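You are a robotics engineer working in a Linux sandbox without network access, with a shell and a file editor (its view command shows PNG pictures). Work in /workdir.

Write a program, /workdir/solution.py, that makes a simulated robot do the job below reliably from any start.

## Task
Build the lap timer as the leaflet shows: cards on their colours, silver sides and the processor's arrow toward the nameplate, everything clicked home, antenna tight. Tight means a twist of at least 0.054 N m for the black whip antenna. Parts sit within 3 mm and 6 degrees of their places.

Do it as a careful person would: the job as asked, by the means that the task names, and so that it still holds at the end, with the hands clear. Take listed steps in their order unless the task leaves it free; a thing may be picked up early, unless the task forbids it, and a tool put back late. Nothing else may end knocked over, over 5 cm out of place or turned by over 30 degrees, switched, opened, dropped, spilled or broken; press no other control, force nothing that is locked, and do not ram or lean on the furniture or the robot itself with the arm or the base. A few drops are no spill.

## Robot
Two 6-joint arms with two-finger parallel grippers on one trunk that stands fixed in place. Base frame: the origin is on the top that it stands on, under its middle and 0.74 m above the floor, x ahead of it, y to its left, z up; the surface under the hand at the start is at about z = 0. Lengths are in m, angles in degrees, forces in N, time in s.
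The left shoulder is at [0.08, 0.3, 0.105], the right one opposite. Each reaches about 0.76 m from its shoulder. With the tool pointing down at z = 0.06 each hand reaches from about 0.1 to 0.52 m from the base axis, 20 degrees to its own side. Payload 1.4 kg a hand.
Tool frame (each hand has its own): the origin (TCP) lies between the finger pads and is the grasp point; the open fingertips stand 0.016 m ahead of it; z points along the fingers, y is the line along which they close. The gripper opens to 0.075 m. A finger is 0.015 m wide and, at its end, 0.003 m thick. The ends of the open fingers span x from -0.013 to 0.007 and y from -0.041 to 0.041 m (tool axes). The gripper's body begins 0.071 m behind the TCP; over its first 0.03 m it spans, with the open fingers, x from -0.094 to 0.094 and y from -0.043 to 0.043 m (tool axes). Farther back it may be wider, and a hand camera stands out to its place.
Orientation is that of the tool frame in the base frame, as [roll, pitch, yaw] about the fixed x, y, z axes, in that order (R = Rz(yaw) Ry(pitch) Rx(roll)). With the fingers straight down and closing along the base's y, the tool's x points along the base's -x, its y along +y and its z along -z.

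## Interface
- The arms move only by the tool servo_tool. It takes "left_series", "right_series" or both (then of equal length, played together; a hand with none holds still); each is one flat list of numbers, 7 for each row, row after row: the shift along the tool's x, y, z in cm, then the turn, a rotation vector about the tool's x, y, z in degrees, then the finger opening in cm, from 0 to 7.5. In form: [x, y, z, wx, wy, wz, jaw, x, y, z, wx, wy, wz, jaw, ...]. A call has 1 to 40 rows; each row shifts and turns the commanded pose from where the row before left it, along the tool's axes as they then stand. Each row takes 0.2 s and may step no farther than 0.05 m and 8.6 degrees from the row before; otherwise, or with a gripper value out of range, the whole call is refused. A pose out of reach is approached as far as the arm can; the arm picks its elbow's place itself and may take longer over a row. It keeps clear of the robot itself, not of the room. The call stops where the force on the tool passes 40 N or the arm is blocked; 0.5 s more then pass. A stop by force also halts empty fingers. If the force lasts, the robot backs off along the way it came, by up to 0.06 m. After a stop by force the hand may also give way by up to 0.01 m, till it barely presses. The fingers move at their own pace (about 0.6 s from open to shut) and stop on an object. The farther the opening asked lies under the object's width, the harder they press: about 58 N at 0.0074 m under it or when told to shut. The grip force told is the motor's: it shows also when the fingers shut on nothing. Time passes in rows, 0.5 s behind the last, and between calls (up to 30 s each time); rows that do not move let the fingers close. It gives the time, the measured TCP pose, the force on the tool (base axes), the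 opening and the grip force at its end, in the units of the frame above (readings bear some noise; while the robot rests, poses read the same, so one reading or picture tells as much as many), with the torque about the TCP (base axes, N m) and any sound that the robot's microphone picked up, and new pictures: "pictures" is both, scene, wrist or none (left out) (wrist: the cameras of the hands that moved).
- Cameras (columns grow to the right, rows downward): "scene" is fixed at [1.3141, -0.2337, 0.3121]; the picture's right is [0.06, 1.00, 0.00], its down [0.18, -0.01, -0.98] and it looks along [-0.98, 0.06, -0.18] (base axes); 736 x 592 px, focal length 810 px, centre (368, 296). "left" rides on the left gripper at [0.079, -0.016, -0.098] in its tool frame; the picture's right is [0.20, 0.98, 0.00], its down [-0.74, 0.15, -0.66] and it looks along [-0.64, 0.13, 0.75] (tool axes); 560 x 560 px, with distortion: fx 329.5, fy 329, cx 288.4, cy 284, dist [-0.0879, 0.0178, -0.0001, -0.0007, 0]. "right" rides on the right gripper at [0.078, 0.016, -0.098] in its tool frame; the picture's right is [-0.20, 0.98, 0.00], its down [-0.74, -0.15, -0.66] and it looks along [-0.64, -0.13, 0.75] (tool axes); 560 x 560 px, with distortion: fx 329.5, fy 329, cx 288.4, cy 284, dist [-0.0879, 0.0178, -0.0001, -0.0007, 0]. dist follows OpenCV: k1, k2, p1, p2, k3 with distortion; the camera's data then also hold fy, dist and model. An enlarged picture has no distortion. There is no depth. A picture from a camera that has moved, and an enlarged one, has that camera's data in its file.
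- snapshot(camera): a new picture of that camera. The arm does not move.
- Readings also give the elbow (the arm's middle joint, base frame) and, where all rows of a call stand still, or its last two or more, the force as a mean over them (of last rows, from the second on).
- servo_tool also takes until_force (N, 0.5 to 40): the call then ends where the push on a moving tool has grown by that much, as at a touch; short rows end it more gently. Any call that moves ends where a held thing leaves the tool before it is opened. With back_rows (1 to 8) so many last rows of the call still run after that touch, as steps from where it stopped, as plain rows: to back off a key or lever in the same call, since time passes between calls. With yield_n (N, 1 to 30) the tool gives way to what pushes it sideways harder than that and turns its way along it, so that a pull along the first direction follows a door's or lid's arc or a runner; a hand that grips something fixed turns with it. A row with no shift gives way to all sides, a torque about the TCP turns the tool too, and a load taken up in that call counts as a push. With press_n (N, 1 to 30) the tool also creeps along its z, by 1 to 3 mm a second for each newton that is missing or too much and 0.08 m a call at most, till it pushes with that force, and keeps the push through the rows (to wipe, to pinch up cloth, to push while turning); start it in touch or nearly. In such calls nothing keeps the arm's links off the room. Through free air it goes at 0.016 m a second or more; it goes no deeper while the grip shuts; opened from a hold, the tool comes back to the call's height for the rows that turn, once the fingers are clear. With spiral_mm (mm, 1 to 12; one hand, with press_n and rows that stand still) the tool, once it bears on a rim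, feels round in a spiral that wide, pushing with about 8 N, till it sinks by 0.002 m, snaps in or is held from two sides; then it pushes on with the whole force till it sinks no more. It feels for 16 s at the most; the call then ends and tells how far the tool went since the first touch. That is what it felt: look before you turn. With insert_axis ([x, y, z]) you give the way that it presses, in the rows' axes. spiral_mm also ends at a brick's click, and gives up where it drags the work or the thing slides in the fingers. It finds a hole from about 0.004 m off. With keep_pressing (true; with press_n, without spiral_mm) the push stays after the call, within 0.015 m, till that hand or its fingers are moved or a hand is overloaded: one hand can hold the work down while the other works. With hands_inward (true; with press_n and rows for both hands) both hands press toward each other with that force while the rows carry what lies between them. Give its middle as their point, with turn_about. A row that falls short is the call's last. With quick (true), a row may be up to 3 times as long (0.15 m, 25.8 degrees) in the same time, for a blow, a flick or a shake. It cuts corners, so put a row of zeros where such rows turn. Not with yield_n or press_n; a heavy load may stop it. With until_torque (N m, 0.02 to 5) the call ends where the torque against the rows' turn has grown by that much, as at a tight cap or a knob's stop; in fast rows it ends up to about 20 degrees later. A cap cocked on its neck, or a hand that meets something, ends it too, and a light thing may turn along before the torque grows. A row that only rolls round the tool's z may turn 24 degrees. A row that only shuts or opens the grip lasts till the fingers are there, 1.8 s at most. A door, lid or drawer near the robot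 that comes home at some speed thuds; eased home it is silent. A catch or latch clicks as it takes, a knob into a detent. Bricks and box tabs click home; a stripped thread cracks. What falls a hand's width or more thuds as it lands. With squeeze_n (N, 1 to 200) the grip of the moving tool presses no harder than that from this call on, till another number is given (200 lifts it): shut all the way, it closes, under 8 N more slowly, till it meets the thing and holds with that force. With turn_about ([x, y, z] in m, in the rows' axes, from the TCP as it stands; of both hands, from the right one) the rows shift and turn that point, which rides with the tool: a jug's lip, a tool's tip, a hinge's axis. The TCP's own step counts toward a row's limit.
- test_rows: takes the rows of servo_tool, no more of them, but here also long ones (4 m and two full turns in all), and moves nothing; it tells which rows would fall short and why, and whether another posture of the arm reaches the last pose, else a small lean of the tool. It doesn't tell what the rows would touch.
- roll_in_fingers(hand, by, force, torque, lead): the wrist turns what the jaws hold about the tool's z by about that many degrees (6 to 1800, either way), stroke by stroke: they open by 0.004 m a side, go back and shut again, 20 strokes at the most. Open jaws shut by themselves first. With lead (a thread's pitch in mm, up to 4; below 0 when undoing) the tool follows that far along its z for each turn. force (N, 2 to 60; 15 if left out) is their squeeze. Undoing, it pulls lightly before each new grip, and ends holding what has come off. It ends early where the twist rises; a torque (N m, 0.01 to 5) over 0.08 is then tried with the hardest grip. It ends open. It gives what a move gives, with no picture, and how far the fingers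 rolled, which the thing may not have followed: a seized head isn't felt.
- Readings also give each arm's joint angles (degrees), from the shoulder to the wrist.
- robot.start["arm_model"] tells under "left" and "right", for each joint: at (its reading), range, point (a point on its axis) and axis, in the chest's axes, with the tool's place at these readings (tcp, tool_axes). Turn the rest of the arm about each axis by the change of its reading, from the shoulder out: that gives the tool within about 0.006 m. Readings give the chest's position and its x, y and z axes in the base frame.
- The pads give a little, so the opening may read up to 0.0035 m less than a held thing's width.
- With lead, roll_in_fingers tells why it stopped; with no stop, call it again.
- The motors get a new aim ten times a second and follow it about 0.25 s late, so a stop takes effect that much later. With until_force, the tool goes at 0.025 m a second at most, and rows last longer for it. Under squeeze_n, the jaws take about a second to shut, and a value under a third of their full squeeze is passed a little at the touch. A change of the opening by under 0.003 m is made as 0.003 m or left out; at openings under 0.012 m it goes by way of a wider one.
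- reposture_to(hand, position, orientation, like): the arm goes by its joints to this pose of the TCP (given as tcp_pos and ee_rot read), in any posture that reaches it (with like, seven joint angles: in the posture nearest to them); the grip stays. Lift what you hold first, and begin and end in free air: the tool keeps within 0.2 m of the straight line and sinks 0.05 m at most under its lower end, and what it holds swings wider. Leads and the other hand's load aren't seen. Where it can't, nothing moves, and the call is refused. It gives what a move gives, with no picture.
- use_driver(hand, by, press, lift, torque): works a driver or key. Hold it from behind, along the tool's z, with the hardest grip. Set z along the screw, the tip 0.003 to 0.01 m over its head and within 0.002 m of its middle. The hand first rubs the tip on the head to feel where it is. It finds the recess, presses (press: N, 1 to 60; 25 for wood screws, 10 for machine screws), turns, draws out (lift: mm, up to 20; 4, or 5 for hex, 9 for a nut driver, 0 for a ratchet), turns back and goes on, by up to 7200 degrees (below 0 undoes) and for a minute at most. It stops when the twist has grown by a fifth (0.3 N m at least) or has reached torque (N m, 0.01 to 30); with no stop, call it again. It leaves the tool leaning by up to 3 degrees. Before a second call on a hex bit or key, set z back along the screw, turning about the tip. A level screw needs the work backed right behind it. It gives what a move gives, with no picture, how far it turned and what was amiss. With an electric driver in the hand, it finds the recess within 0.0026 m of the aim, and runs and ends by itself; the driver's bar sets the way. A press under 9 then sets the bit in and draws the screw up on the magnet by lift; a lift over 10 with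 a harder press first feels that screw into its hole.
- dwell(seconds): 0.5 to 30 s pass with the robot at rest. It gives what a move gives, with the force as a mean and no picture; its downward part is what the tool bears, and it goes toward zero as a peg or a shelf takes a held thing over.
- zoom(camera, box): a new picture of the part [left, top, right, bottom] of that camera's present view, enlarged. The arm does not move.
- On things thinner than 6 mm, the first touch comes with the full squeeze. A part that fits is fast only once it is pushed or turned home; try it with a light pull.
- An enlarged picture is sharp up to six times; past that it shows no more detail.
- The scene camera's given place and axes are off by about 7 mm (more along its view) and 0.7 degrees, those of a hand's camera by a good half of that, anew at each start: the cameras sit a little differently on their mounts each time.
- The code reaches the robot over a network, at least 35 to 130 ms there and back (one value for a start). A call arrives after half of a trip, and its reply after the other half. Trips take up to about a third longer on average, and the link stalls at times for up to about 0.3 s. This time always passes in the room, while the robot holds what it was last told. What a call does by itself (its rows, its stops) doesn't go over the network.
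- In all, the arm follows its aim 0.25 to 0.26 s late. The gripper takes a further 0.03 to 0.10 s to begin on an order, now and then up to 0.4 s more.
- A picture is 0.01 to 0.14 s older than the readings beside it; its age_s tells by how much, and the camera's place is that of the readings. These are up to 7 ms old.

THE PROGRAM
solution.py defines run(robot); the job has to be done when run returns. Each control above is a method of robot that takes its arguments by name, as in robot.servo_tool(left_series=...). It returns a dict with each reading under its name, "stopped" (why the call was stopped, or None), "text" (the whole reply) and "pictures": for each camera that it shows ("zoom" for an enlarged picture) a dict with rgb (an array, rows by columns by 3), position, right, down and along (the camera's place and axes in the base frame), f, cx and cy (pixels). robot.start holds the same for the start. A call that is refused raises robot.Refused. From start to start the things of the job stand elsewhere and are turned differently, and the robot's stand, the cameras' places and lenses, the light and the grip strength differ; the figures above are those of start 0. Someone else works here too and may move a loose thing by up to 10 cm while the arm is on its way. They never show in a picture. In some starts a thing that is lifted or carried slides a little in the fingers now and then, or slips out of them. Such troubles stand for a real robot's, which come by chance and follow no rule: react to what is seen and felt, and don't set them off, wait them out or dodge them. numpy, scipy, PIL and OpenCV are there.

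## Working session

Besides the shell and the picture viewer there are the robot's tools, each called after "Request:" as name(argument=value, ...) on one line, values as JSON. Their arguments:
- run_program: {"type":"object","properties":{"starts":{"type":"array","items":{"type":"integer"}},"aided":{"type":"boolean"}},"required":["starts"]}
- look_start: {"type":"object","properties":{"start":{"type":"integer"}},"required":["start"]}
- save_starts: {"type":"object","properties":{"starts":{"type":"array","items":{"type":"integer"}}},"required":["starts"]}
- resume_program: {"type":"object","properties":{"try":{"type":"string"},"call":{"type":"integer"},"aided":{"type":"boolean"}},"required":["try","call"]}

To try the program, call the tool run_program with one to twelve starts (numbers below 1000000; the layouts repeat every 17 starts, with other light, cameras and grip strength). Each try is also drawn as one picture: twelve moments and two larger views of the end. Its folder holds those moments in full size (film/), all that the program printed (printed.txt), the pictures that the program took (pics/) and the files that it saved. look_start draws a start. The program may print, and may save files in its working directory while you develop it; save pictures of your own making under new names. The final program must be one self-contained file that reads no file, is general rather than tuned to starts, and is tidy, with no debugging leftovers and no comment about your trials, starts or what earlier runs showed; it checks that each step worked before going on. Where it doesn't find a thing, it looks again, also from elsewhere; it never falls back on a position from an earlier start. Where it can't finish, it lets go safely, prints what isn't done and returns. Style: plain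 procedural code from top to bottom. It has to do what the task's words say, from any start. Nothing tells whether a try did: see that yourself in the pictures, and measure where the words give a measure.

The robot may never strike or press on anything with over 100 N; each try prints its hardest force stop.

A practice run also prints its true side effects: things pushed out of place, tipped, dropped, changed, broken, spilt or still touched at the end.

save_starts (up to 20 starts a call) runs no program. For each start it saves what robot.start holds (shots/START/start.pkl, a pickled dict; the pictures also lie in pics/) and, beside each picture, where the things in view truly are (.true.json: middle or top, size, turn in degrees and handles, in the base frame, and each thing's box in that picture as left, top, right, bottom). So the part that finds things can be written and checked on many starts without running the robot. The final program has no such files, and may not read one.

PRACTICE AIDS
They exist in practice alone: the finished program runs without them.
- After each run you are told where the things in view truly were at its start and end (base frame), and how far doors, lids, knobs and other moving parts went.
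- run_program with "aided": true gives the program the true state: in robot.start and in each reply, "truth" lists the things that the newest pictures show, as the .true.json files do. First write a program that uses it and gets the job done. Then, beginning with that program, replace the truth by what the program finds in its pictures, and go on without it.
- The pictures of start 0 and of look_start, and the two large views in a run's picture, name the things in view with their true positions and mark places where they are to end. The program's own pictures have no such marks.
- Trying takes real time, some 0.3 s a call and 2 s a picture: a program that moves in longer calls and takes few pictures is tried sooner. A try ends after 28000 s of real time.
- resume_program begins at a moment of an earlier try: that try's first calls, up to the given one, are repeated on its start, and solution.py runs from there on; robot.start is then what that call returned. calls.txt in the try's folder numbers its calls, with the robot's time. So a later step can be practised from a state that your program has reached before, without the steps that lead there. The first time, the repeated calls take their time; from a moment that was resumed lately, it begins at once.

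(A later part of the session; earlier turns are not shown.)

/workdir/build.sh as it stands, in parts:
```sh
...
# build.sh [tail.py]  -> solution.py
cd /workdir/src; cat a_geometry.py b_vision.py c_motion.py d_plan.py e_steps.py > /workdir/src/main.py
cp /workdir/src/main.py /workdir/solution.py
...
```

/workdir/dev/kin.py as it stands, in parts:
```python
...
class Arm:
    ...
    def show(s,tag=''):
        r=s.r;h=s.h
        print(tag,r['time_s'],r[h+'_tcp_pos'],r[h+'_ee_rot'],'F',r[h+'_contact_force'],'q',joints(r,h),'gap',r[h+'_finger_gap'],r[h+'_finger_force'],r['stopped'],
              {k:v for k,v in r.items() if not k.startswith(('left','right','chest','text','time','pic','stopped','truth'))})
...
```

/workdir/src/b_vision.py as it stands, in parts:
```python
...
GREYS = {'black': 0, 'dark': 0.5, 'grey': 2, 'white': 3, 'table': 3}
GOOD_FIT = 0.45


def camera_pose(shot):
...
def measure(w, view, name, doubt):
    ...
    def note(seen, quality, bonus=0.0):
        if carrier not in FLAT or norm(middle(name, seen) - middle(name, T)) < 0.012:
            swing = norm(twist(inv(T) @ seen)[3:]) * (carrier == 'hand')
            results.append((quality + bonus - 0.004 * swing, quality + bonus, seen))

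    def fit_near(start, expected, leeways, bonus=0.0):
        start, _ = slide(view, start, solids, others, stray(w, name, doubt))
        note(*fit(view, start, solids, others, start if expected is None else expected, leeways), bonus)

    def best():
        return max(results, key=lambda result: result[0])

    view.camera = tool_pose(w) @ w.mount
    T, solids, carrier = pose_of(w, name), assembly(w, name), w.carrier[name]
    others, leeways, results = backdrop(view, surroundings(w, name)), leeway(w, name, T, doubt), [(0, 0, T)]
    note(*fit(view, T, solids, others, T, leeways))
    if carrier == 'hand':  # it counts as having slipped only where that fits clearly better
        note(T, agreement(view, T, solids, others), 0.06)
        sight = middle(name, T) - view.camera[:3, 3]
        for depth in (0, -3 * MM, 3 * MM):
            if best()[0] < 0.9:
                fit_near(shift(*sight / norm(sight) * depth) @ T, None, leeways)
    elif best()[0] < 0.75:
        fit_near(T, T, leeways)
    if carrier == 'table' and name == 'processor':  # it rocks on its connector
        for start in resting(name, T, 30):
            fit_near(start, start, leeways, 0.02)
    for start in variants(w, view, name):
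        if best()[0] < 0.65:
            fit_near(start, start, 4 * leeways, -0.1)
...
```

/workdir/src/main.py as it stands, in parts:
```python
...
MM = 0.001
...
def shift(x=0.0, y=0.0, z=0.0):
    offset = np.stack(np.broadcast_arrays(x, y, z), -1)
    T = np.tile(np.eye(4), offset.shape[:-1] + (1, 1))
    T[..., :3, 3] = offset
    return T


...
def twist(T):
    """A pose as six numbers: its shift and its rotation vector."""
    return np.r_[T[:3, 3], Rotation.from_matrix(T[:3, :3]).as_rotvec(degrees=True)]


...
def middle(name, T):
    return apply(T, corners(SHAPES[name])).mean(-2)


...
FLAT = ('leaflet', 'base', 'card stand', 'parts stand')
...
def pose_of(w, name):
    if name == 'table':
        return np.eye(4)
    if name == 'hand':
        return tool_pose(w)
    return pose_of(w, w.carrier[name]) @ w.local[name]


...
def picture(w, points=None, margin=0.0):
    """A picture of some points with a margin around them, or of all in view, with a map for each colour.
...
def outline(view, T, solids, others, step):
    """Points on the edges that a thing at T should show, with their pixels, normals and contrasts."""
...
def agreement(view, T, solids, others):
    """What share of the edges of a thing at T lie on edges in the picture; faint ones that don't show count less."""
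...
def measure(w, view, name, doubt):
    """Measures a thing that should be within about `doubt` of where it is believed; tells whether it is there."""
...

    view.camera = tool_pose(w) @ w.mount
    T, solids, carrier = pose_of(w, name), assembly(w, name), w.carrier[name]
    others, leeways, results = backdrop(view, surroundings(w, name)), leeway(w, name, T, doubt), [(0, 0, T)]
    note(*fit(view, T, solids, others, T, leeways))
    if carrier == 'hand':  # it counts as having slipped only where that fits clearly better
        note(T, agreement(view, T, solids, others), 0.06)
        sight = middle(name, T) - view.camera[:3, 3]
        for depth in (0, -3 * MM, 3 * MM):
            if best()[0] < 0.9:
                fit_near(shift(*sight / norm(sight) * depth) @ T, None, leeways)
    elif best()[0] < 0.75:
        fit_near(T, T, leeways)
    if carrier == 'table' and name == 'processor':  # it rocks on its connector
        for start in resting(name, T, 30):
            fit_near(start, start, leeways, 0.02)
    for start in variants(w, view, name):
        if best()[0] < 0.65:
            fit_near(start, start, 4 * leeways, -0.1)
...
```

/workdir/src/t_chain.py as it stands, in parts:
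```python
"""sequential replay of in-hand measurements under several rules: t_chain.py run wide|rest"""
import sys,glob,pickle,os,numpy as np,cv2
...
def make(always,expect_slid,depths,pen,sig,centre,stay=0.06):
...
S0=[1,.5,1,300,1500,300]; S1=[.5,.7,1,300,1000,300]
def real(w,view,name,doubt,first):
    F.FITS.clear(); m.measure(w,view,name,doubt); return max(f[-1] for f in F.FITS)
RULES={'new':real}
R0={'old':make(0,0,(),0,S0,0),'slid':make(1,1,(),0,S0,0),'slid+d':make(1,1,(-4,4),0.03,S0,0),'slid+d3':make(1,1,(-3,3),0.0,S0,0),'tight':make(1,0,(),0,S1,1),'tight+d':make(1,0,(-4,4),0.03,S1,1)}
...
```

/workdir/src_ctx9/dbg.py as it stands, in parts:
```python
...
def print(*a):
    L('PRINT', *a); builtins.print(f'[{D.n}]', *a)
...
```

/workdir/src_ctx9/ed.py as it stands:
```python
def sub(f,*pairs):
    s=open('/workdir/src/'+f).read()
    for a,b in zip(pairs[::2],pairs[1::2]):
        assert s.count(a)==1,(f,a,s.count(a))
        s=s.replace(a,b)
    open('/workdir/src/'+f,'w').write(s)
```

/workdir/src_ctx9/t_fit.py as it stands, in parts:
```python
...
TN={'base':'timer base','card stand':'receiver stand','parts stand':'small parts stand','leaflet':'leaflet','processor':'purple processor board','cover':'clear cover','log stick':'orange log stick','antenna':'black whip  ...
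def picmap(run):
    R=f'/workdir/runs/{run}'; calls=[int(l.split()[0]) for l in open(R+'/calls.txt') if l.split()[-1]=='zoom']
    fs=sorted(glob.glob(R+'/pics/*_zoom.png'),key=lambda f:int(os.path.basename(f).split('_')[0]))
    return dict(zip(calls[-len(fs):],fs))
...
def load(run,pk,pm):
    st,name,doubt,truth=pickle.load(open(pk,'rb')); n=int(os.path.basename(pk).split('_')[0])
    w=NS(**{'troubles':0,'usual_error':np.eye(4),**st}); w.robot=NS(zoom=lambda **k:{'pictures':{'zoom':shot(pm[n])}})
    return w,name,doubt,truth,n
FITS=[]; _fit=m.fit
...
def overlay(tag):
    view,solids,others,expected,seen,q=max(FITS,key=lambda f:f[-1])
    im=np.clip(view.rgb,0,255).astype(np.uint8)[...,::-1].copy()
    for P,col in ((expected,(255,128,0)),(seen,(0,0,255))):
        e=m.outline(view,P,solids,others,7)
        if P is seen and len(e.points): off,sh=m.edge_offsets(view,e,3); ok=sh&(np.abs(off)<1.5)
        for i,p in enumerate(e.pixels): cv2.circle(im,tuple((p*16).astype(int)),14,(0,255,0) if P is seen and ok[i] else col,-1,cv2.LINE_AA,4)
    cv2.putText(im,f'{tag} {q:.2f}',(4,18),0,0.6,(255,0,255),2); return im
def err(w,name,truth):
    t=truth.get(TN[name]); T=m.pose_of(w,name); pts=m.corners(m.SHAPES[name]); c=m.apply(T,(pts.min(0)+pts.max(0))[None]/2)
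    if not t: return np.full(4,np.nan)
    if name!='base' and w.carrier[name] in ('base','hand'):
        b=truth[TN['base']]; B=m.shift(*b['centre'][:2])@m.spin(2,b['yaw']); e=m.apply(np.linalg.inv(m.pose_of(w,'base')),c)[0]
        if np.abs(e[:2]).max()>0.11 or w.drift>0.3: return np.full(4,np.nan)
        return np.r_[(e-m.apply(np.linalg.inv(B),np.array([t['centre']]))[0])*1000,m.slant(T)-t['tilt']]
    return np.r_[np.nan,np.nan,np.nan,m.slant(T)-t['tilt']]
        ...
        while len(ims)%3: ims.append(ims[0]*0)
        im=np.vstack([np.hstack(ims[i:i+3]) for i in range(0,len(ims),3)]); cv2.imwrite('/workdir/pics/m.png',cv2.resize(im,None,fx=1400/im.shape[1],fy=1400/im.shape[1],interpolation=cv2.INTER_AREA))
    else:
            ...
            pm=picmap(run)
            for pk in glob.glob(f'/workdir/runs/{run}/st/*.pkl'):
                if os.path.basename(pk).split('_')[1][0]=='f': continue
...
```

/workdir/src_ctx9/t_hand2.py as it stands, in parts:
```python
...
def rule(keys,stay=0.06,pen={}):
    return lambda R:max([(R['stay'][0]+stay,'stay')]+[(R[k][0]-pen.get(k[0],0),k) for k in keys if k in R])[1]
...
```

```bash
cd /workdir/src; cat > t_seq.py <<'E'
"""sequential replay with overlays: t_seq.py run from to show..."""
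import sys,glob,pickle,os,numpy as np,cv2
import t_fit as F, main as m
run=sys.argv[1]; a,b=map(int,sys.argv[2:4]); show=list(map(int,sys.argv[4:])); pm=F.picmap(run); chain={}; ims=[]
for pk in sorted(glob.glob(f'/workdir/runs/{run}/st/*.pkl'),key=lambda f:int(os.path.basename(f).split('_')[0])):
    n=int(os.path.basename(pk).split('_')[0])
    if not a<=n<=b or os.path.basename(pk).split('_')[1][0]=='f': continue
    w,name,doubt,truth,n=F.load(run,pk,pm)
    if w.carrier[name]!='hand': continue
    w.local[name]=chain.get(name,w.local[name]); F.FITS.clear(); view=m.picture(w); m.measure(w,view,name,doubt); chain[name]=w.local[name]
    print(n,name,[round(float(f[-1]),2) for f in F.FITS],F.err(w,name,truth),truth.get(F.TN[name],{}).get('tilt'))
    if n in show:
        v,s,o,e,_,_=F.FITS[0]; T=m.pose_of(w,name); F.FITS[:]=[(v,s,o,e,T,m.agreement(v,T,s,o))]; im=F.overlay(f'{n}')
        p=m.outline(v,T,s,o,7).pixels; c=(p.min(0)+p.max(0))/2; h=np.ptp(p,axis=0).max()*0.65
        ims.append(cv2.warpAffine(im,np.array([[230/h,0,230-c[0]*230/h],[0,230/h,230-c[1]*230/h]]),(460,460))); cv2.putText(ims[-1],str(n),(4,18),0,0.6,(255,0,255),2)
while len(ims)%3: ims.append(ims[0]*0)
cv2.imwrite('/workdir/pics/m.png',np.vstack([np.hstack(ims[i:i+3]) for i in range(0,len(ims),3)]))
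E
python3 t_seq.py 034_start81 327 426 332 336 340 407 416 426
```

```text
327 yellow card [0.66, 0.78, 0.78, 0.77] [nan nan nan nan] 90
332 yellow card [0.75, 0.75, 0.68, 0.66] [2.1 2.4 1.  0.1] 1
334 yellow card [0.54, 0.54, 0.49, 0.6, 0.56, 0.46, 0.85] [ 1.6 -0.6  0.3 10.3] 0
336 yellow card [0.59, 0.59, 0.78, 0.44] [0.9 0.6 3.4 7.3] 1
338 yellow card [0.66, 0.67, 0.74, 0.72] [1.1 0.9 3.  7.4] 1
340 yellow card [0.74, 0.73, 0.74, 0.77] [1.2 0.6 3.2 7.8] 0
342 yellow card [0.74, 0.68, 0.75, 0.7] [1.1 0.5 3.  7.9] 0
345 yellow card [0.67, 0.77, 0.76, 0.74] [1.3 1.2 3.2 7.8] 0
364 yellow card [0.0, 0.13, 0.05, 0.14, 0.27, 0.18, 0.1, 0.29, 0.32, 0.28, 0.69] [-2.1 -1.2  3.7  0.9] 1
371 yellow card [0.71, 0.71, 0.68, 0.71] [1.3 3.2 3.3 1.2] 2
373 yellow card [0.74, 0.74, 0.7, 0.61] [1.7 3.4 2.8 1.7] 0
375 yellow card [0.59, 0.61, 0.59, 0.61] [1.9 4.1 3.3 0.3] 1
377 yellow card [0.57, 0.57, 0.53, 0.72] [1.1 1.5 1.1 0.7] 0
379 yellow card [0.77, 0.72, 0.68, 0.77] [0.6 1.4 1.2 0.7] 0
381 yellow card [0.68, 0.71, 0.69, 0.77] [-0.1 -0.7 -0.9  0.4] 0
383 yellow card [0.62, 0.62, 0.72, 0.65] [ 0.  -0.9 -1.4 -0.7] 1
385 yellow card [0.8, 0.8, 0.69, 0.62] [-0.1 -0.6 -1.2 -0. ] 1
407 green card [0.52, 0.72, 0.74, 0.76] [ 3.3 -1.7 -0.2  0.4] 0
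414 green card [0.85] [ 0.9  1.  -0.5 -0. ] 1
416 green card [0.77, 0.77, 0.59, 0.6] [ 0.3  2.1 -0.5  0.4] 1
418 green card [0.65, 0.65, 0.64, 0.65] [ 0.2  1.7 -0.   0.2] 1
420 green card [0.73, 0.73, 0.63, 0.58] [-0.1  1.6 -0.1  0.1] 1
422 green card [0.62, 0.62, 0.62, 0.58] [-0.1  1.5 -0.6  0.1] 1
424 green card [0.65, 0.65, 0.61, 0.6] [-0.1  1.7 -0.2  0.9] 0
426 green card [0.66, 0.66, 0.69, 0.59] [-0.4  2.   0.3  0.9] 0
```

View /workdir/pics/m.png

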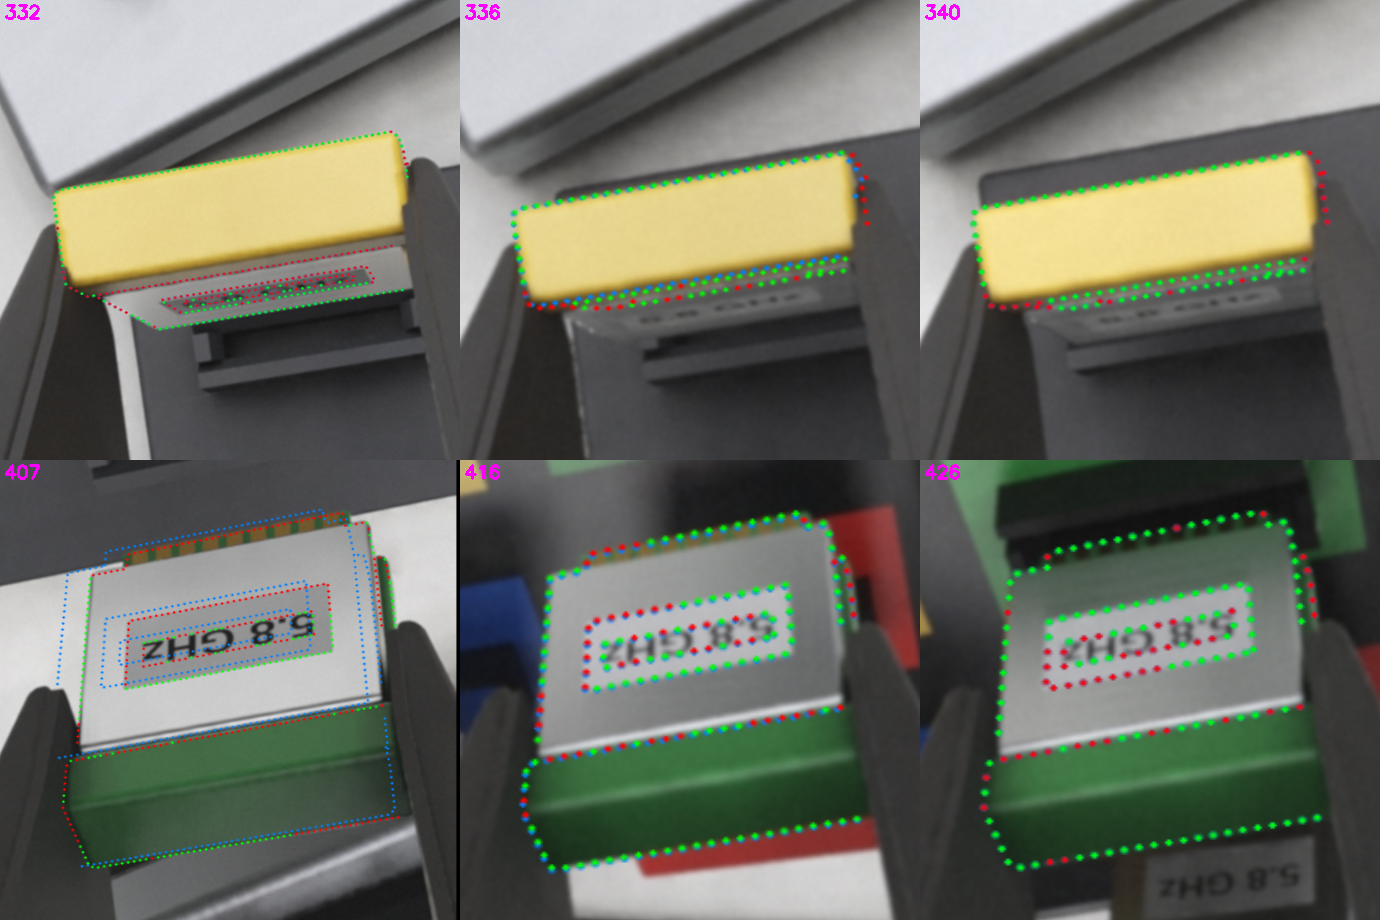

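```bash
cd /workdir/src; PYTHONPATH=. python3 - <<'E'
from ed import sub
sub('b_vision.py','''        if carrier not in FLAT or norm(middle(name, seen) - middle(name, T)) < 0.012:
            swing = norm(twist(inv(T) @ seen)[3:]) * (carrier == 'hand')
            results.append((quality + bonus - 0.004 * swing, quality + bonus, seen))
''','''        rank = quality + bonus
        if carrier == 'hand':  # a pose must not win by turning its edges out of sight
            after, before = (len(outline(view, pose, solids, others, 9).points) + 1 for pose in (seen, T))
            rank = rank * min(1, after / before)**POW - SW * norm(twist(inv(T) @ seen)[3:])
        if carrier not in FLAT or norm(middle(name, seen) - middle(name, T)) < 0.012:
            results.append((rank, quality + bonus, seen))
''','GOOD_FIT = 0.45\n','GOOD_FIT = 0.45\nPOW, SW = 1, 0.004\n')
s=open('t_chain.py').read()
s=s.replace("RULES={'new':real}","""def rule(p,sw):
    def f(*a):
        m.POW,m.SW=p,sw; return real(*a)
    return f
RULES={'p0':rule(0,.004),'p1':rule(1,.004),'p1s0':rule(1,0),'p.5':rule(.5,.004),'s8':rule(0,.008)}""")
open('t_chain.py','w').write(s)
E
../build.sh dbg.py; export OMP_NUM_THREADS=1; time (printf '%s\n' 034_start64 034_start81 032_start55 032_start56 032_start59  034_start76  | timeout 550 xargs -P2 -I{} python3 t_chain.py {} wide); python3 t_chain.py wide
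```

```text
1696 /workdir/solution.py
('card', 28, '55') 33
   p0       rms [0.52 0.71 1.15 1.83] xy>1.5: 1 >2.5: 0 q 0.68
   p1       rms [0.52 0.71 1.15 1.83] xy>1.5: 1 >2.5: 0 q 0.68
   p1s0     rms [0.59 0.91 1.18 1.66] xy>1.5: 2 >2.5: 1 q 0.68
   p.5      rms [0.52 0.71 1.15 1.83] xy>1.5: 1 >2.5: 0 q 0.68
   s8       rms [0.52 0.71 1.15 1.83] xy>1.5: 1 >2.5: 0 q 0.68
('card', 28, '56') 6
   p0       rms [0.76 0.43 0.5  0.91] xy>1.5: 0 >2.5: 0 q 0.79
   p1       rms [0.71 0.49 0.7  1.08] xy>1.5: 0 >2.5: 0 q 0.79
   p1s0     rms [0.71 0.49 0.7  1.08] xy>1.5: 0 >2.5: 0 q 0.79
   p.5      rms [0.76 0.43 0.5  0.91] xy>1.5: 0 >2.5: 0 q 0.79
   s8       rms [0.76 0.43 0.5  0.91] xy>1.5: 0 >2.5: 0 q 0.79
('card', 28, '59') 8
   p0       rms [0.4  1.05 0.37 0.26] xy>1.5: 0 >2.5: 0 q 0.68
   p1       rms [0.4  1.05 0.37 0.26] xy>1.5: 0 >2.5: 0 q 0.68
   p1s0     rms [0.4  1.05 0.37 0.26] xy>1.5: 0 >2.5: 0 q 0.68
   p.5      rms [0.4  1.05 0.37 0.26] xy>1.5: 0 >2.5: 0 q 0.68
   s8       rms [0.4  1.05 0.37 0.26] xy>1.5: 0 >2.5: 0 q 0.68
('card', 28, '64') 90
   p0       rms [0.57 0.72 1.26 0.89] xy>1.5: 6 >2.5: 1 q 0.70
   p1       rms [0.58 0.7  1.2  0.89] xy>1.5: 8 >2.5: 1 q 0.70
   p1s0     rms [0.57 0.72 1.26 0.89] xy>1.5: 6 >2.5: 1 q 0.70
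   p.5      rms [0.57 0.72 1.26 0.89] xy>1.5: 6 >2.5: 1 q 0.70
   s8       rms [0.57 0.72 1.26 0.89] xy>1.5: 6 >2.5: 1 q 0.70
('card', 28, '76') 6
   p0       rms [0.54 0.28 0.44 0.35] xy>1.5: 0 >2.5: 0 q 0.66
   p1       rms [0.54 0.28 0.44 0.35] xy>1.5: 0 >2.5: 0 q 0.66
   p1s0     rms [0.65 0.94 1.13 0.69] xy>1.5: 1 >2.5: 0 q 0.66
   p.5      rms [0.54 0.28 0.44 0.35] xy>1.5: 0 >2.5: 0 q 0.66
   s8       rms [0.54 0.28 0.44 0.35] xy>1.5: 0 >2.5: 0 q 0.66
('card', 28, '81') 59
   p0       rms [1.04 1.28 1.28 3.03] xy>1.5: 22 >2.5: 5 q 0.73
   p1       rms [1.04 1.48 1.32 1.97] xy>1.5: 24 >2.5: 9 q 0.73
   p1s0     rms [1.19 1.42 1.51 2.29] xy>1.5: 26 >2.5: 11 q 0.73
   p.5      rms [1.07 1.46 1.28 1.95] xy>1.5: 24 >2.5: 9 q 0.73
   s8       rms [0.83 1.35 1.59 3.28] xy>1.5: 20 >2.5: 3 q 0.73
real	3m6.456s
user	5m59.906s
sys	0m0.561s
```

```bash
cd /workdir/src; PYTHONPATH=. python3 - <<'E'
from ed import sub
sub('b_vision.py','''        rank = quality + bonus
        if carrier == 'hand':  # a pose must not win by turning its edges out of sight
            after, before = (len(outline(view, pose, solids, others, 9).points) + 1 for pose in (seen, T))
            rank = rank * min(1, after / before)**POW - SW * norm(twist(inv(T) @ seen)[3:])
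        if carrier not in FLAT or norm(middle(name, seen) - middle(name, T)) < 0.012:
            results.append((rank, quality + bonus, seen))
''','''        if carrier not in FLAT or norm(middle(name, seen) - middle(name, T)) < 0.012:
            swing = norm(twist(inv(T) @ seen)[3:]) if carrier == 'hand' else 0
            results.append((quality + bonus - 0.005 * swing, quality + bonus, seen))
''','POW, SW = 1, 0.004\n','')
s=open('t_chain.py').read()
i=s.index('def rule(p,sw)'); j=s.index("R0={")
s=s[:i]+"RULES={'new':real,'old':make(0,0,(),0,S0,0)}\n"+s[j:]
open('t_chain.py','w').write(s)
E
../build.sh dbg.py; export OMP_NUM_THREADS=1; time (printf '%s\n' 034_start60 034_start61 034_start62 034_start66 034_start69 034_start75 034_start77 034_start78 034_start83 032_start52 032_start57 032_start58 | timeout 570 xargs -P2 -I{} python3 t_chain.py {} rest); python3 t_chain.py rest
```

```text
1692 /workdir/solution.py
('antenna', 10, '') 74
   new      rms [1.46 1.02 1.51 0.98] xy>1.5: 29 >2.5: 15 q 0.73
   old      rms [1.32 1.   1.36 1.  ] xy>1.5: 28 >2.5: 11 q 0.75
('card', 8, '') 156
   new      rms [0.59 0.62 0.8  0.43] xy>1.5: 9 >2.5: 1 q 0.68
   old      rms [0.49 0.6  0.49 0.41] xy>1.5: 2 >2.5: 0 q 0.76
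('processor', 30, '') 26
   new      rms [0.41 0.81 0.83 0.58] xy>1.5: 1 >2.5: 0 q 0.79
   old      rms [0.41 0.8  0.83 0.58] xy>1.5: 1 >2.5: 0 q 0.84
('processor', 36, '') 66
   new      rms [0.99 0.57 1.04 0.44] xy>1.5: 12 >2.5: 0 q 0.86
   old      rms [1.01 0.58 1.08 0.43] xy>1.5: 10 >2.5: 0 q 0.91
('stick', 9, '') 84
   new      rms [1.2  0.58 1.62 0.73] xy>1.5: 22 >2.5: 4 q 0.72
   old      rms [0.85 0.59 1.04 0.78] xy>1.5: 11 >2.5: 0 q 0.76
real	1m2.655s
user	2m2.727s
sys	0m0.986s
```

```bash
cd /workdir/src; PYTHONPATH=. python3 - <<'E'
from ed import sub
sub('b_vision.py','''            if best()[0] < 0.9:
                fit_near(shift(*sight / norm(sight) * depth) @ T, None, leeways)''','''            if best()[0] < THR:
                fit_near(shift(*sight / norm(sight) * depth) @ T, None, leeways, -PEN * abs(depth) / 0.003)''','GOOD_FIT = 0.45\n','GOOD_FIT = 0.45\nTHR, PEN = 0.9, 0\n')
s=open('t_chain.py').read()
i=s.index("RULES={'new'"); j=s.index("R0={")
s=s[:i]+"""def rule(p,sw):
    def f(*a):
        m.THR,m.PEN=p,sw; return real(*a)
    return f
RULES={f'{a}/{b}':rule(a,b) for a,b in ((.9,.04),(.9,.08),(.78,0),(.78,.04),(.9,1))}
"""+s[j:]
open('t_chain.py','w').write(s)
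E
../build.sh dbg.py; export OMP_NUM_THREADS=1; time (printf '%s\n' "034_start64 wide" "034_start81 wide" "032_start55 wide" "032_start56 wide" "032_start59 wide" "034_start76 wide" "034_start60 rest" "034_start61 rest" "034_start62 rest" "034_start66 rest" "034_start69 rest" "034_start75 rest" "034_start77 rest" "034_start78 rest" "034_start83 rest" "032_start52 rest" "032_start57 rest" "032_start58 rest" | timeout 570 xargs -P2 -L1 python3 t_chain.py); python3 t_chain.py rest;  python3 t_chain.py wide
```

```text
1693 /workdir/solution.py
('antenna', 10, '') 74
   0.9/0.04 rms [1.32 1.03 1.24 1.02] xy>1.5: 29 >2.5: 12 q 0.72
   0.9/0.08 rms [1.32 1.03 1.24 1.02] xy>1.5: 29 >2.5: 12 q 0.72
   0.78/0   rms [1.39 1.03 1.43 0.97] xy>1.5: 26 >2.5: 14 q 0.72
   0.78/0.04 rms [1.32 1.03 1.24 1.02] xy>1.5: 29 >2.5: 12 q 0.72
   0.9/1    rms [1.32 1.03 1.24 1.02] xy>1.5: 29 >2.5: 12 q 0.72
('card', 8, '') 156
   0.9/0.04 rms [0.49 0.61 0.65 0.41] xy>1.5: 3 >2.5: 0 q 0.68
   0.9/0.08 rms [0.49 0.61 0.65 0.41] xy>1.5: 3 >2.5: 0 q 0.68
   0.78/0   rms [0.55 0.61 0.74 0.41] xy>1.5: 6 >2.5: 1 q 0.68
   0.78/0.04 rms [0.5  0.61 0.65 0.4 ] xy>1.5: 3 >2.5: 0 q 0.68
   0.9/1    rms [0.49 0.6  0.42 0.41] xy>1.5: 3 >2.5: 0 q 0.68
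('processor', 30, '') 26
   0.9/0.04 rms [0.41 0.81 0.83 0.58] xy>1.5: 1 >2.5: 0 q 0.79
   0.9/0.08 rms [0.41 0.81 0.83 0.58] xy>1.5: 1 >2.5: 0 q 0.79
   0.78/0   rms [0.41 0.81 0.83 0.58] xy>1.5: 1 >2.5: 0 q 0.79
   0.78/0.04 rms [0.41 0.81 0.83 0.58] xy>1.5: 1 >2.5: 0 q 0.79
   0.9/1    rms [0.41 0.81 0.83 0.58] xy>1.5: 1 >2.5: 0 q 0.79
('processor', 36, '') 66
   0.9/0.04 rms [1.   0.58 1.06 0.42] xy>1.5: 10 >2.5: 0 q 0.86
   0.9/0.08 rms [1.   0.58 1.06 0.42] xy>1.5: 10 >2.5: 0 q 0.86
   0.78/0   rms [1.01 0.58 1.08 0.43] xy>1.5: 10 >2.5: 0 q 0.86
   0.78/0.04 rms [1.01 0.58 1.08 0.43] xy>1.5: 10 >2.5: 0 q 0.86
   0.9/1    rms [1.   0.58 1.06 0.42] xy>1.5: 10 >2.5: 0 q 0.86
('stick', 9, '') 84
   0.9/0.04 rms [0.82 0.58 1.   0.74] xy>1.5: 11 >2.5: 0 q 0.72
   0.9/0.08 rms [0.82 0.58 1.   0.74] xy>1.5: 11 >2.5: 0 q 0.72
   0.78/0   rms [0.96 0.59 1.21 0.78] xy>1.5: 18 >2.5: 0 q 0.72
   0.78/0.04 rms [0.81 0.58 0.99 0.75] xy>1.5: 11 >2.5: 0 q 0.72
   0.9/1    rms [0.82 0.58 1.   0.74] xy>1.5: 11 >2.5: 0 q 0.72
('card', 28, '55') 33
   0.9/0.04 rms [0.49 0.58 1.03 1.76] xy>1.5: 0 >2.5: 0 q 0.69
   0.9/0.08 rms [0.49 0.56 1.01 1.75] xy>1.5: 0 >2.5: 0 q 0.69
   0.78/0   rms [0.5  0.75 1.38 2.26] xy>1.5: 1 >2.5: 0 q 0.69
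   0.78/0.04 rms [0.5  0.82 1.43 2.26] xy>1.5: 2 >2.5: 0 q 0.69
   0.9/1    rms [0.49 0.56 1.01 1.75] xy>1.5: 0 >2.5: 0 q 0.69
('card', 28, '56') 6
   0.9/0.04 rms [0.76 0.46 0.45 0.88] xy>1.5: 0 >2.5: 0 q 0.79
   0.9/0.08 rms [0.75 0.51 0.6  0.79] xy>1.5: 0 >2.5: 0 q 0.79
   0.78/0   rms [0.76 0.46 0.45 0.88] xy>1.5: 0 >2.5: 0 q 0.79
   0.78/0.04 rms [0.76 0.46 0.45 0.88] xy>1.5: 0 >2.5: 0 q 0.79
   0.9/1    rms [0.75 0.51 0.6  0.79] xy>1.5: 0 >2.5: 0 q 0.79
('card', 28, '59') 8
   0.9/0.04 rms [0.4  1.05 0.37 0.26] xy>1.5: 0 >2.5: 0 q 0.68
   0.9/0.08 rms [0.39 0.82 0.39 0.27] xy>1.5: 0 >2.5: 0 q 0.69
   0.78/0   rms [0.4  1.05 0.37 0.26] xy>1.5: 0 >2.5: 0 q 0.68
   0.78/0.04 rms [0.4  1.05 0.37 0.26] xy>1.5: 0 >2.5: 0 q 0.68
   0.9/1    rms [0.39 0.82 0.39 0.27] xy>1.5: 0 >2.5: 0 q 0.69
('card', 28, '64') 90
   0.9/0.04 rms [0.57 0.74 1.28 0.82] xy>1.5: 9 >2.5: 1 q 0.70
   0.9/0.08 rms [0.56 0.73 1.26 0.73] xy>1.5: 9 >2.5: 1 q 0.70
   0.78/0   rms [0.57 0.72 1.22 0.89] xy>1.5: 6 >2.5: 1 q 0.70
   0.78/0.04 rms [0.57 0.74 1.24 0.82] xy>1.5: 9 >2.5: 1 q 0.70
   0.9/1    rms [0.62 0.93 1.67 0.72] xy>1.5: 14 >2.5: 3 q 0.70
('card', 28, '76') 6
   0.9/0.04 rms [0.54 0.28 0.44 0.35] xy>1.5: 0 >2.5: 0 q 0.66
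   0.9/0.08 rms [0.54 0.28 0.44 0.35] xy>1.5: 0 >2.5: 0 q 0.66
   0.78/0   rms [0.54 0.28 0.44 0.35] xy>1.5: 0 >2.5: 0 q 0.66
   0.78/0.04 rms [0.54 0.28 0.44 0.35] xy>1.5: 0 >2.5: 0 q 0.66
   0.9/1    rms [0.54 0.28 0.44 0.35] xy>1.5: 0 >2.5: 0 q 0.66
('card', 28, '81') 59
   0.9/0.04 rms [1.03 1.3  0.89 3.77] xy>1.5: 26 >2.5: 5 q 0.73
   0.9/0.08 rms [1.16 1.28 0.81 3.56] xy>1.5: 31 >2.5: 8 q 0.71
   0.78/0   rms [1.04 1.28 1.28 3.03] xy>1.5: 22 >2.5: 5 q 0.72
   0.78/0.04 rms [1.03 1.3  0.89 3.77] xy>1.5: 26 >2.5: 5 q 0.72
   0.9/1    rms [1.16 1.28 0.81 3.56] xy>1.5: 31 >2.5: 8 q 0.71
real	3m54.176s
user	7m42.059s
sys	0m1.382s
```

```bash
cd /workdir/src; PYTHONPATH=. python3 - <<'E'
from ed import sub
sub('b_vision.py','''        for depth in (0, -3 * MM, 3 * MM):
            if best()[0] < THR:
                fit_near(shift(*sight / norm(sight) * depth) @ T, None, leeways, -PEN * abs(depth) / 0.003)''','''        for depth, bonus in ((0, 0), (-3 * MM, -0.05), (3 * MM, -0.05)):
            if best()[0] < 0.9:
                fit_near(shift(*sight / norm(sight) * depth) @ T, None, leeways, bonus)''','THR, PEN = 0.9, 0\n','')
E
R="034_start64 034_start60 034_start62 034_start75"; cat ../src_ctx8/{a_geometry,b_vision,c_motion,d_plan,e_steps}.py > main.py; time ./fitall.sh A $R; ../build.sh dbg.py; time ./fitall.sh B $R; python3 t_cmp.py A B 2.5
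```

```text
1692 /workdir/solution.py
('antenna', 'base') 9 | fail 0 q 0.78 e[0.5 0.4 0.9 0.5] | fail 0 q 0.78 e[0.5 0.4 0.9 0.5]
('antenna', 'hand') 21 | fail 0 q 0.67 e[1.  0.8 1.5 0.8] | fail 0 q 0.68 e[1.  0.8 1.7 0.8]
('antenna', 'stand') 11 | fail 0 q 0.84 e[nan nan nan 0.8] | fail 0 q 0.84 e[nan nan nan 0.8]
('base', 'table') 335 | fail 2 q 0.76 e[nan nan nan  0.] | fail 2 q 0.75 e[nan nan nan  0.]
('card', 'base') 13 | fail 0 q 0.79 e[0.4 0.6 0.4 0.8] | fail 0 q 0.79 e[0.4 0.6 0.4 0.8]
('card', 'hand') 181 | fail 1 q 0.72 e[2.2 4.  2.5 4.9] | fail 1 q 0.70 e[1.8 2.8 1.7 4. ]
('card', 'stand') 72 | fail 10 q 0.76 e[ nan  nan  nan 21.5] | fail 15 q 0.75 e[ nan  nan  nan 21.6]
('card', 'table') 35 | fail 5 q 0.65 e[nan nan nan 70.] | fail 4 q 0.65 e[ nan  nan  nan 70.1]
('cover', 'base') 3 | fail 0 q 0.80 e[0.3 0.3 0.2 0.4] | fail 0 q 0.80 e[0.3 0.3 0.2 0.4]
('cover', 'hand') 29 | fail 0 q 0.75 e[0.9 0.5 0.4 0.6] | fail 0 q 0.76 e[0.9 0.5 0.4 0.6]
('cover', 'table') 39 | fail 0 q 0.82 e[nan nan nan  0.] | fail 0 q 0.82 e[nan nan nan  0.]
('leaflet', 'table') 15 | fail 0 q 0.65 e[nan nan nan  0.] | fail 0 q 0.65 e[nan nan nan  0.]
('processor', 'base') 3 | fail 0 q 0.88 e[0.5 0.3 0.3 0.5] | fail 0 q 0.88 e[0.5 0.3 0.3 0.5]
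('processor', 'hand') 20 | fail 0 q 0.82 e[0.8 0.4 0.9 0.5] | fail 0 q 0.83 e[0.8 0.4 0.9 0.5]
('processor', 'table') 12 | fail 0 q 0.86 e[nan nan nan  0.] | fail 0 q 0.86 e[nan nan nan  0.]
('stand', 'table') 83 | fail 6 q 0.79 e[nan nan nan  0.] | fail 6 q 0.78 e[nan nan nan  0.]
('stick', 'base') 3 | fail 0 q 0.82 e[0.3 0.6 0.4 0.8] | fail 0 q 0.82 e[0.3 0.6 0.4 0.8]
('stick', 'hand') 29 | fail 0 q 0.72 e[0.5 0.4 0.9 0.6] | fail 0 q 0.73 e[0.5 0.4 0.9 0.6]
('stick', 'stand') 13 | fail 0 q 0.79 e[nan nan nan 0.3] | fail 0 q 0.79 e[nan nan nan 0.3]
start64 114 red ca hand 0.79 [ 0.   6.   3.2 14.8  0.1 -0.1] 15.0 | 0.69 [ 0.  0. -0. -0. -0. -0.] 0.0
start64 136 red ca card  0.52 [-1.4  3.7 17.5 -5.8 -0.1  0.3] -101.0 | 0.48 [-0.  0. -0.  0.  0.  0.] -107.0
start64 201 red ca hand 0.63 [-0.  0.  0.  0. -0. -0.] -1.0 | 0.78 [-0.9  0.3 -3.4 -0.9  0.  -0.1] 0.0
start64 203 red ca hand 0.63 [ 0.  0.  0.  0. -0.  0.] 0.0 | 0.77 [-0.9  0.3 -3.4 -0.9  0.  -0. ] 1.0
start64 205 red ca hand 0.61 [ 0. -0. -0.  0. -0.  0.] 1.0 | 0.73 [-0.9  0.3 -3.2 -0.8 -0.  -0. ] 1.0
start64 237 red ca hand 0.84 [-0.6  0.2  2.1  1.4  0.  -0.1] 2.0 | 0.74 [-0.4  4.3 -0.7  2.9 -0.  -0.1] 3.0
start64 310 blue c hand 0.66 [ 0.  0.  0.  0. -0.  0.] -1.0 | 0.74 [ 0.1  2.5 -1.9  1.   0.  -0. ] -1.0
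start64 326 blue c hand 0.68 [ 0.  -1.   0.5 -1.1  0.  -0.1] -3.0 | 0.70 [ 0.1  2.3 -1.6  1.3  0.  -0.1] -3.0
start64 345 blue c hand 0.77 [-0.  0.  0. -0. -0. -0.] -2.0 | 0.75 [ 0.2  2.1 -2.7 -2.  -0.8 -0.8] 0.0
start64 347 blue c hand 0.68 [ 0. -0. -0. -0. -0. -0.] -2.0 | 0.67 [ 0.1  2.  -2.6 -1.7 -0.1  0. ] -0.0
start64 349 blue c hand 0.62 [ 0.  0. -0. -0. -0. -0.] -1.0 | 0.70 [-0.   2.5 -0.6  3.1 -0.1  0. ] 1.0
start64 351 blue c hand 0.70 [-0. -0.  0. -0.  0.  0.] -2.0 | 0.67 [ 0.   2.4 -0.5  3.1 -0.   0. ] 1.0
start64 353 blue c hand 0.70 [ 0. -0. -0. -0. -0.  0.] -2.0 | 0.70 [ 0.1  3.6 -2.1  2.2 -0.   0.1] 0.0
start64 355 blue c hand 0.70 [-0.  0.  0. -0. -0.  0.] -2.0 | 0.70 [ 0.1  3.7 -2.2  2.1 -0.   0. ] 0.0
start64 357 blue c hand 0.69 [ 0.  0.  0. -0. -0. -0.] -2.0 | 0.72 [ 0.   3.6 -2.1  2.2  0.   0.1] 0.0
start64 359 blue c hand 0.69 [ 0. -0.  0. -0.  0. -0.] -2.0 | 0.72 [ 0.1  3.6 -2.1  2.2 -0.   0. ] 0.0
start64 373 blue c hand 0.64 [-0.  0.  0.  0. -0.  0.] -2.0 | 0.70 [ 0.   2.3 -0.2  3.3 -0.2 -0.2] 2.0
start64 377 blue c hand 0.71 [-0.  0.  0.  0. -0. -0.] -2.0 | 0.67 [ 0.   2.5 -3.8 -3.5  0.2  0.3] 2.0
start64 399 blue c hand 0.75 [ 0.2  9.2  0.1 14.7  0.1  0.1] 12.0 | 0.63 [-0.4  0.6 -0.6  0.  -0.  -0. ] -2.0
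start64 441 blue c card  0.52 [-0.4  3.6 19.2 -4.6 -0.7 -0.4] -100.0 | 0.47 [ 0.  0.  0. -0.  0.  0.] -105.0
start64 447 blue c card  0.49 [-0.3 -0.2  0.8 -1.2 -0.4 -0.4] -99.0 | 0.51 [ 0. -0. -0. -0.  0. -0.] -100.0
start64 451 blue c card  0.50 [-0.6  0.  -2.8  1.9 -0.5 -0.4] -101.0 | 0.51 [-0. -0. -0. -0.  0.  0.] -99.0
start64 456 blue c card  0.49 [ -0.3   0.8 -14.8   3.4  -0.9  -1. ] -102.0 | 0.46 [ 0.  0.  0.  0. -0. -0.] -101.0
start64 541 blue c table 0.54 [ 0. -0.  0.  0.  0.  0.] -102.0 | 0.58 [ -0.5 -12.1  -3.7  -8.4   2.1   1. ] -99.0
start64 582 blue c hand 0.67 [ -0.   -8.9  -1.3 -13.3  -0.2   0.1] -92.0 | 0.67 [  8.8  -7.5   0.7 -14.2  -2.1   1.4] nan
25
real	1m31.255s
user	2m46.533s
sys	0m0.616s

real	1m55.365s
user	3m47.408s
sys	0m0.835s
```

```bash
cd /workdir/src; cat t_plan.py; (OMP_NUM_THREADS=1 timeout 500 python3 t_plan.py q 0 1 2 3 4 5 6 7 > /tmp/p1.txt 2>&1 &  OMP_NUM_THREADS=1 timeout 500 python3 t_plan.py q 8 9 10 11 12 13 15 16 > /tmp/p2.txt 2>&1; wait); cat /tmp/p1.txt /tmp/p2.txt | cut -c1-250
```

```text
"""kinematic mock: whole flow with perfect sight. usage: t_plan.py v|q layout..."""
import pickle,sys,time,json,glob,numpy as np,traceback
import main as m
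from types import SimpleNamespace as NS
from scipy.spatial.transform import Rotation
np.set_printoptions(precision=1,suppress=True,linewidth=200)
NAMES={'base':'timer base','card stand':'receiver stand','parts stand':'small parts stand','leaflet':'leaflet','processor':'purple processor board','cover':'clear cover'}
def pp(T): return f"({T[0,3]*1000:.0f},{T[1,3]*1000:.0f},{T[2,3]*1000:.0f} h{m.heading(T):.0f} s{m.slant(T):.0f} r{m.polar(T)[0]*1000:.0f})"
O={k:getattr(m,k) for k in dir(m) if callable(getattr(m,k))}
import os
DROP=int(os.environ.get('DROP',0)); SEED=DROP
def world(n):
    w,t=pickle.load(open(f'/workdir/pics/w{n}.pkl','rb'))
    w.error=w.usual_error=np.eye(4); w.lost=set(); w.reading=m.read_pose(w.reply); w.clicked=False; w.ease=0.55; w.troubles=0; w.fast=set()
    for k,v in NAMES.items():
        old=w.local.get(k); pts=m.corners(m.SHAPES[k]); c=(pts.min(0)+pts.max(0))/2
        T=m.spin(2,t[v]['yaw'])
        if t[v]['tilt']>2 and old is not None and n!=5: T=m.frame((0,0,0),old[:3,:3])
        T=m.shift(*t[v]['centre'][:2]-m.apply(T,c[None])[0,:2],-m.apply(T,pts)[:,2].min())@T
        w.carrier[k]='table'; w.local[k]=T
    return w
def test(n,verbose):
    w=world(n); S=NS(cmd=m.read_pose(w.reply),width=0,strokes=0,calls=0,rows=0,pics=0,worst=(1,''),ctx='',minslack=(99,''))
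    class Refused(Exception): pass
    def servo_tool(right_series,**o):
        rows=np.array(right_series).reshape(-1,7); S.calls+=1; S.rows+=len(rows)
        for r in rows:
            assert np.linalg.norm(r[:3])<=5 and np.linalg.norm(r[3:6])<=(24 if abs(r[3])+abs(r[4])+np.linalg.norm(r[:3])<1e-3 else 8.6),r
            S.cmd=S.cmd@m.untwist(r[:6]*(.01,.01,.01,1,1,1))
            sl=m.slack(S.cmd)
            if sl<S.minslack[0]: S.minslack=(round(float(sl),1),S.ctx)
        T=m.tool_at(np.clip(m.joints(S.cmd),m.LOWEST,m.HIGHEST)); S.cmd=T
        S.strokes+='until_torque' in o
        return {**w.reply,'right_tcp_pos':T[:3,3],'right_ee_rot':Rotation.from_matrix(T[:3,:3]).as_euler('xyz',degrees=True),'right_finger_gap':max(rows[-1,6]/100,S.width if rows[-1,6]==0 else 0),
           'heard':'snap' if o.get('press_n',0)>9 else '','stopped':'torque' if 'until_torque' in o and S.strokes>3 else None}
    w.robot=NS(servo_tool=servo_tool,Refused=Refused)
    def look(w,name,doubt=0,focus=None):
        S.pics+=1
        if name=='antenna' and w.carrier[name]=='base': w.local[name]=m.PARTS[name].seats[0]
        return True
    m.search=lambda w:w.lost.clear(); m.look=look; m.picture=lambda *a:None; m.measure=lambda *a:True
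    def close_in(w,name,grasp,width,focus=None): S.width=width; return O['close_in'](w,name,grasp,width,focus)
    def let_go(w): S.width=0; return O['let_go'](w)
    m.close_in=close_in; m.let_go=let_go
    ev=[]
    def E(s):
        ev.append(s)
        if verbose: print('   ',s)
    def put(w,name,host,seat):
        S.ctx='put '+name; g=np.linalg.inv(w.local[name])
        E(f"put {name} lean{np.degrees(np.arcsin(g[2,0])):.0f}/{m.lean_of(g):.0f} w{w.width*1000:.0f} {host}"+(pp(seat) if host=='table' else '')); return O['put'](w,name,host,seat)
    def grip(w,name,grasp,*a):
        S.ctx='grip '+name
        if verbose: E(f"grip {name} {grasp[:3,3]*1000} lean{m.lean_of(m.pose_of(w,name)@grasp):.0f} at {pp(m.pose_of(w,name))}")
        return O['grip'](w,name,grasp,*a)
    def slide_base(w,path):
        O['slide_base'](w,path); E(f"slide {len(path)} {pp(path[0])}->{pp(m.pose_of(w,'base'))} goal {pp(path[-1])}")
    def pull_cover(w):
        S.ctx='pull'; O['pull_cover'](w); E('pull '+pp(m.pose_of(w,'cover')))
    m.put=put; m.grip=grip; m.slide_base=slide_base; m.pull_cover=pull_cover; m.print=lambda *a:E('!!'+' '.join(map(str,a)))
    t0=time.time(); rem=list(m.PARTS)
    try:
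        rng=np.random.default_rng(n+100*SEED); left=[]
        while rem:
            name=rem[0]
            if DROP and name!='red card':
                p=m.PARTS[name]; src=m.pose_of(w,name)[:2,3]; dst=m.pose_of(w,'base')[:2,3]
                rm=m.room_map(m.surroundings(w,name),w.blocked)
                while True:
                    xy=src+(dst-src)*rng.uniform()+rng.normal(size=2)*0.04
                    k=rng.integers(len(p.lies)) if name in ('processor','cover') or rng.uniform()<0.15 else rng.integers(len(p.rests))
                    T=m.grounded(name,m.shift(*xy)@m.spin(2,rng.uniform(0,360))@p.lies[k])
                    if m.room(rm,T,name)>0.006 and m.polar(T)[0]<0.6: break
                m.assign(w,name,'table',T); E(f'\n   DROP {name} {pp(T)} lie{k}')
            if not m.install(w,rem):
                left.append(name); w.carrier[name],w.local[name]='base',m.PARTS[name].seats[0]; w.width=S.width=0; w.lost=set()
            rem.pop(0)
        rem=left
        m.withdraw(w)
    except Exception: traceback.print_exc()
    print(n,'left',rem,'%.0fs'%(time.time()-t0),'calls',S.calls,'rows',S.rows,'pics',S.pics,'slack',S.minslack)
    if not verbose: print('    '+'; '.join(e for e in ev if not (e.startswith('put') and e.endswith('base') and int(e.split('/')[1].split()[0])<=8 and (' w8 ' in e or 'card' not in e))))
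if __name__=='__main__':
    for i in map(int,sys.argv[2:]): test(i,sys.argv[1]=='v')
0 left [] 6s calls 249 rows 1331 pics 89 slack (3.8, 'grip base')
    slide 16 (485,-108,0 h91 s0 r466)->(345,-308,0 h31 s0 r285) goal (345,-308,0 h31 s0 r285); put yellow card lean-15/15 w8 base; put cover lean-45/45 w13 table(508,-113,0 h171 s0 r485); put cover lean-15/15 w13 base
1 left [] 4s calls 258 rows 1590 pics 98 slack (3.1, 'grip processor')
    slide 10 (567,-139,0 h69 s0 r532)->(407,-299,0 h84 s0 r347) goal (407,-299,0 h84 s0 r347); put processor lean-23/23 w36 base; pull (767,-158,0 h-23 s0 r721); pull (726,-167,0 h-23 s0 r679); pull (684,-175,0 h-23 s0 r637); put cover lean-53/53 w13
2 left [] 4s calls 264 rows 1622 pics 95 slack (3.6, 'grip base')
    slide 20 (556,-188,0 h-95 s0 r508)->(396,-208,0 h100 s0 r348) goal (396,-208,0 h100 s0 r348); pull (732,-14,0 h-179 s0 r730); pull (694,-31,0 h-179 s0 r688); put cover lean-60/60 w13 table(559,-118,0 h-89 s0 r532); put cover lean-23/23 w55 base
3 left [] 23s calls 221 rows 1271 pics 83 slack (6.0, 'put antenna')
    slide 4 (277,-200,0 h-179 s0 r239)->(317,-180,0 h166 s0 r284) goal (317,-180,0 h166 s0 r284); put log stick lean-22/22 w9 base; put antenna lean-52/52 w10 base
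4 left [] 7s calls 270 rows 1403 pics 99 slack (3.7, 'put antenna')
    slide 22 (552,-232,0 h-110 s0 r497)->(552,-272,0 h-5 s0 r493) goal (332,-332,0 h10 s0 r274); slide 13 (552,-272,0 h-5 s0 r493)->(332,-332,0 h10 s0 r274) goal (332,-332,0 h10 s0 r274); put processor lean-15/15 w30 base; pull (733,-138,0 h-49 s0 r6
5 left [] 9s calls 255 rows 1357 pics 92 slack (3.5, 'put antenna')
    slide 17 (475,-76,0 h76 s0 r472)->(335,-296,0 h16 s0 r275) goal (335,-296,0 h16 s0 r275); put yellow card lean-7/7 w28 base; pull (701,-62,0 h-135 s0 r684); put cover lean-60/60 w13 table(495,-65,0 h174 s0 r494); put cover lean-15/15 w13 base
6 left [] 4s calls 261 rows 1525 pics 98 slack (3.1, 'grip base')
    slide 11 (451,-111,0 h-47 s0 r434)->(371,-251,0 h-92 s0 r315) goal (371,-251,0 h-92 s0 r315); put processor lean-23/23 w36 base; pull (722,36,0 h175 s0 r742); pull (684,17,0 h175 s0 r700); pull (647,-2,0 h175 s0 r658); put cover lean-60/60 w13 ta
7 left [] 4s calls 256 rows 1432 pics 89 slack (4.5, 'put antenna')
    put cover lean-15/15 w13 table(206,100,0 h-79 s0 r425); slide 22 (745,-85,0 h45 s0 r718)->(365,-325,0 h45 s0 r306) goal (365,-325,0 h45 s0 r306); put processor lean-15/15 w30 base
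8 left [] 16s calls 274 rows 1450 pics 95 slack (4.1, 'put antenna')
    put processor lean0/0 w30 table(258,115,0 h82 s0 r460); !!red card: no way to move the cover; !!red card: no way to move the cover; put cover lean-30/30 w55 table(258,226,0 h151 s0 r562); slide 22 (494,46,0 h-5 s0 r555)->(354,-294,0 h40 s0 r294) 
9 left [] 6s calls 265 rows 1627 pics 98 slack (4.1, 'grip cover')
    slide 18 (506,-45,0 h180 s0 r514)->(406,-265,0 h90 s0 r348) goal (406,-265,0 h90 s0 r348); put processor lean-15/15 w36 base; pull (730,1,0 h-99 s0 r734); pull (691,-16,0 h-99 s0 r692); pull (653,-34,0 h-99 s0 r650); put cover lean-60/60 w55 tabl
10 left [] 12s calls 283 rows 1413 pics 95 slack (3.1, 'put antenna')
    put processor lean-8/8 w30 table(251,-36,0 h-81 s0 r326); slide 35 (467,31,0 h10 s0 r525)->(367,-249,0 h10 s0 r311) goal (327,-249,0 h40 s0 r272); put processor lean-15/15 w30 base; put cover lean-60/60 w55 table(542,-76,0 h-60 s0 r531); put cove
11 left [] 2s calls 204 rows 1089 pics 79 slack (6.5, 'put antenna')
    put log stick lean-23/23 w9 base; put antenna lean-45/45 w10 base
12 left [] 3s calls 254 rows 1575 pics 95 slack (3.4, 'grip antenna')
    slide 10 (539,-25,0 h88 s0 r552)->(379,-205,0 h88 s0 r333) goal (379,-205,0 h88 s0 r333); put processor lean-15/15 w30 base; pull (719,-110,0 h63 s0 r686); pull (678,-121,0 h63 s0 r644); put cover lean-60/60 w55 table(463,31,0 h-173 s0 r521); put
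13 left [] 6s calls 273 rows 1359 pics 93 slack (3.2, 'put antenna')
    slide 29 (457,16,0 h-174 s0 r507)->(457,-4,0 h51 s0 r495) goal (237,-104,0 h6 s0 r264); slide 18 (457,-4,0 h51 s0 r495)->(237,-104,0 h6 s0 r264) goal (237,-104,0 h6 s0 r264); put processor lean-15/15 w30 base; put cover lean-53/53 w55 table(556,-
15 left [] 5s calls 270 rows 1457 pics 101 slack (4.1, 'grip base')
    slide 9 (499,-143,0 h45 s0 r466)->(359,-303,0 h45 s0 r299) goal (359,-303,0 h45 s0 r299); put processor lean-45/45 w36 table(455,-124,0 h40 s0 r433); pull (700,-66,0 h164 s0 r681); pull (660,-81,0 h164 s0 r639); put cover lean-53/53 w13 table(498
16 left [] 4s calls 255 rows 1427 pics 95 slack (3.5, 'put antenna')
    slide 12 (518,-217,0 h7 s0 r465)->(338,-297,0 h37 s0 r278) goal (338,-297,0 h37 s0 r278); pull (723,-82,0 h-104 s0 r698); pull (683,-95,0 h-104 s0 r656); put cover lean-60/60 w55 table(509,-99,0 h-7 s0 r493); put cover lean-15/15 w13 base
```

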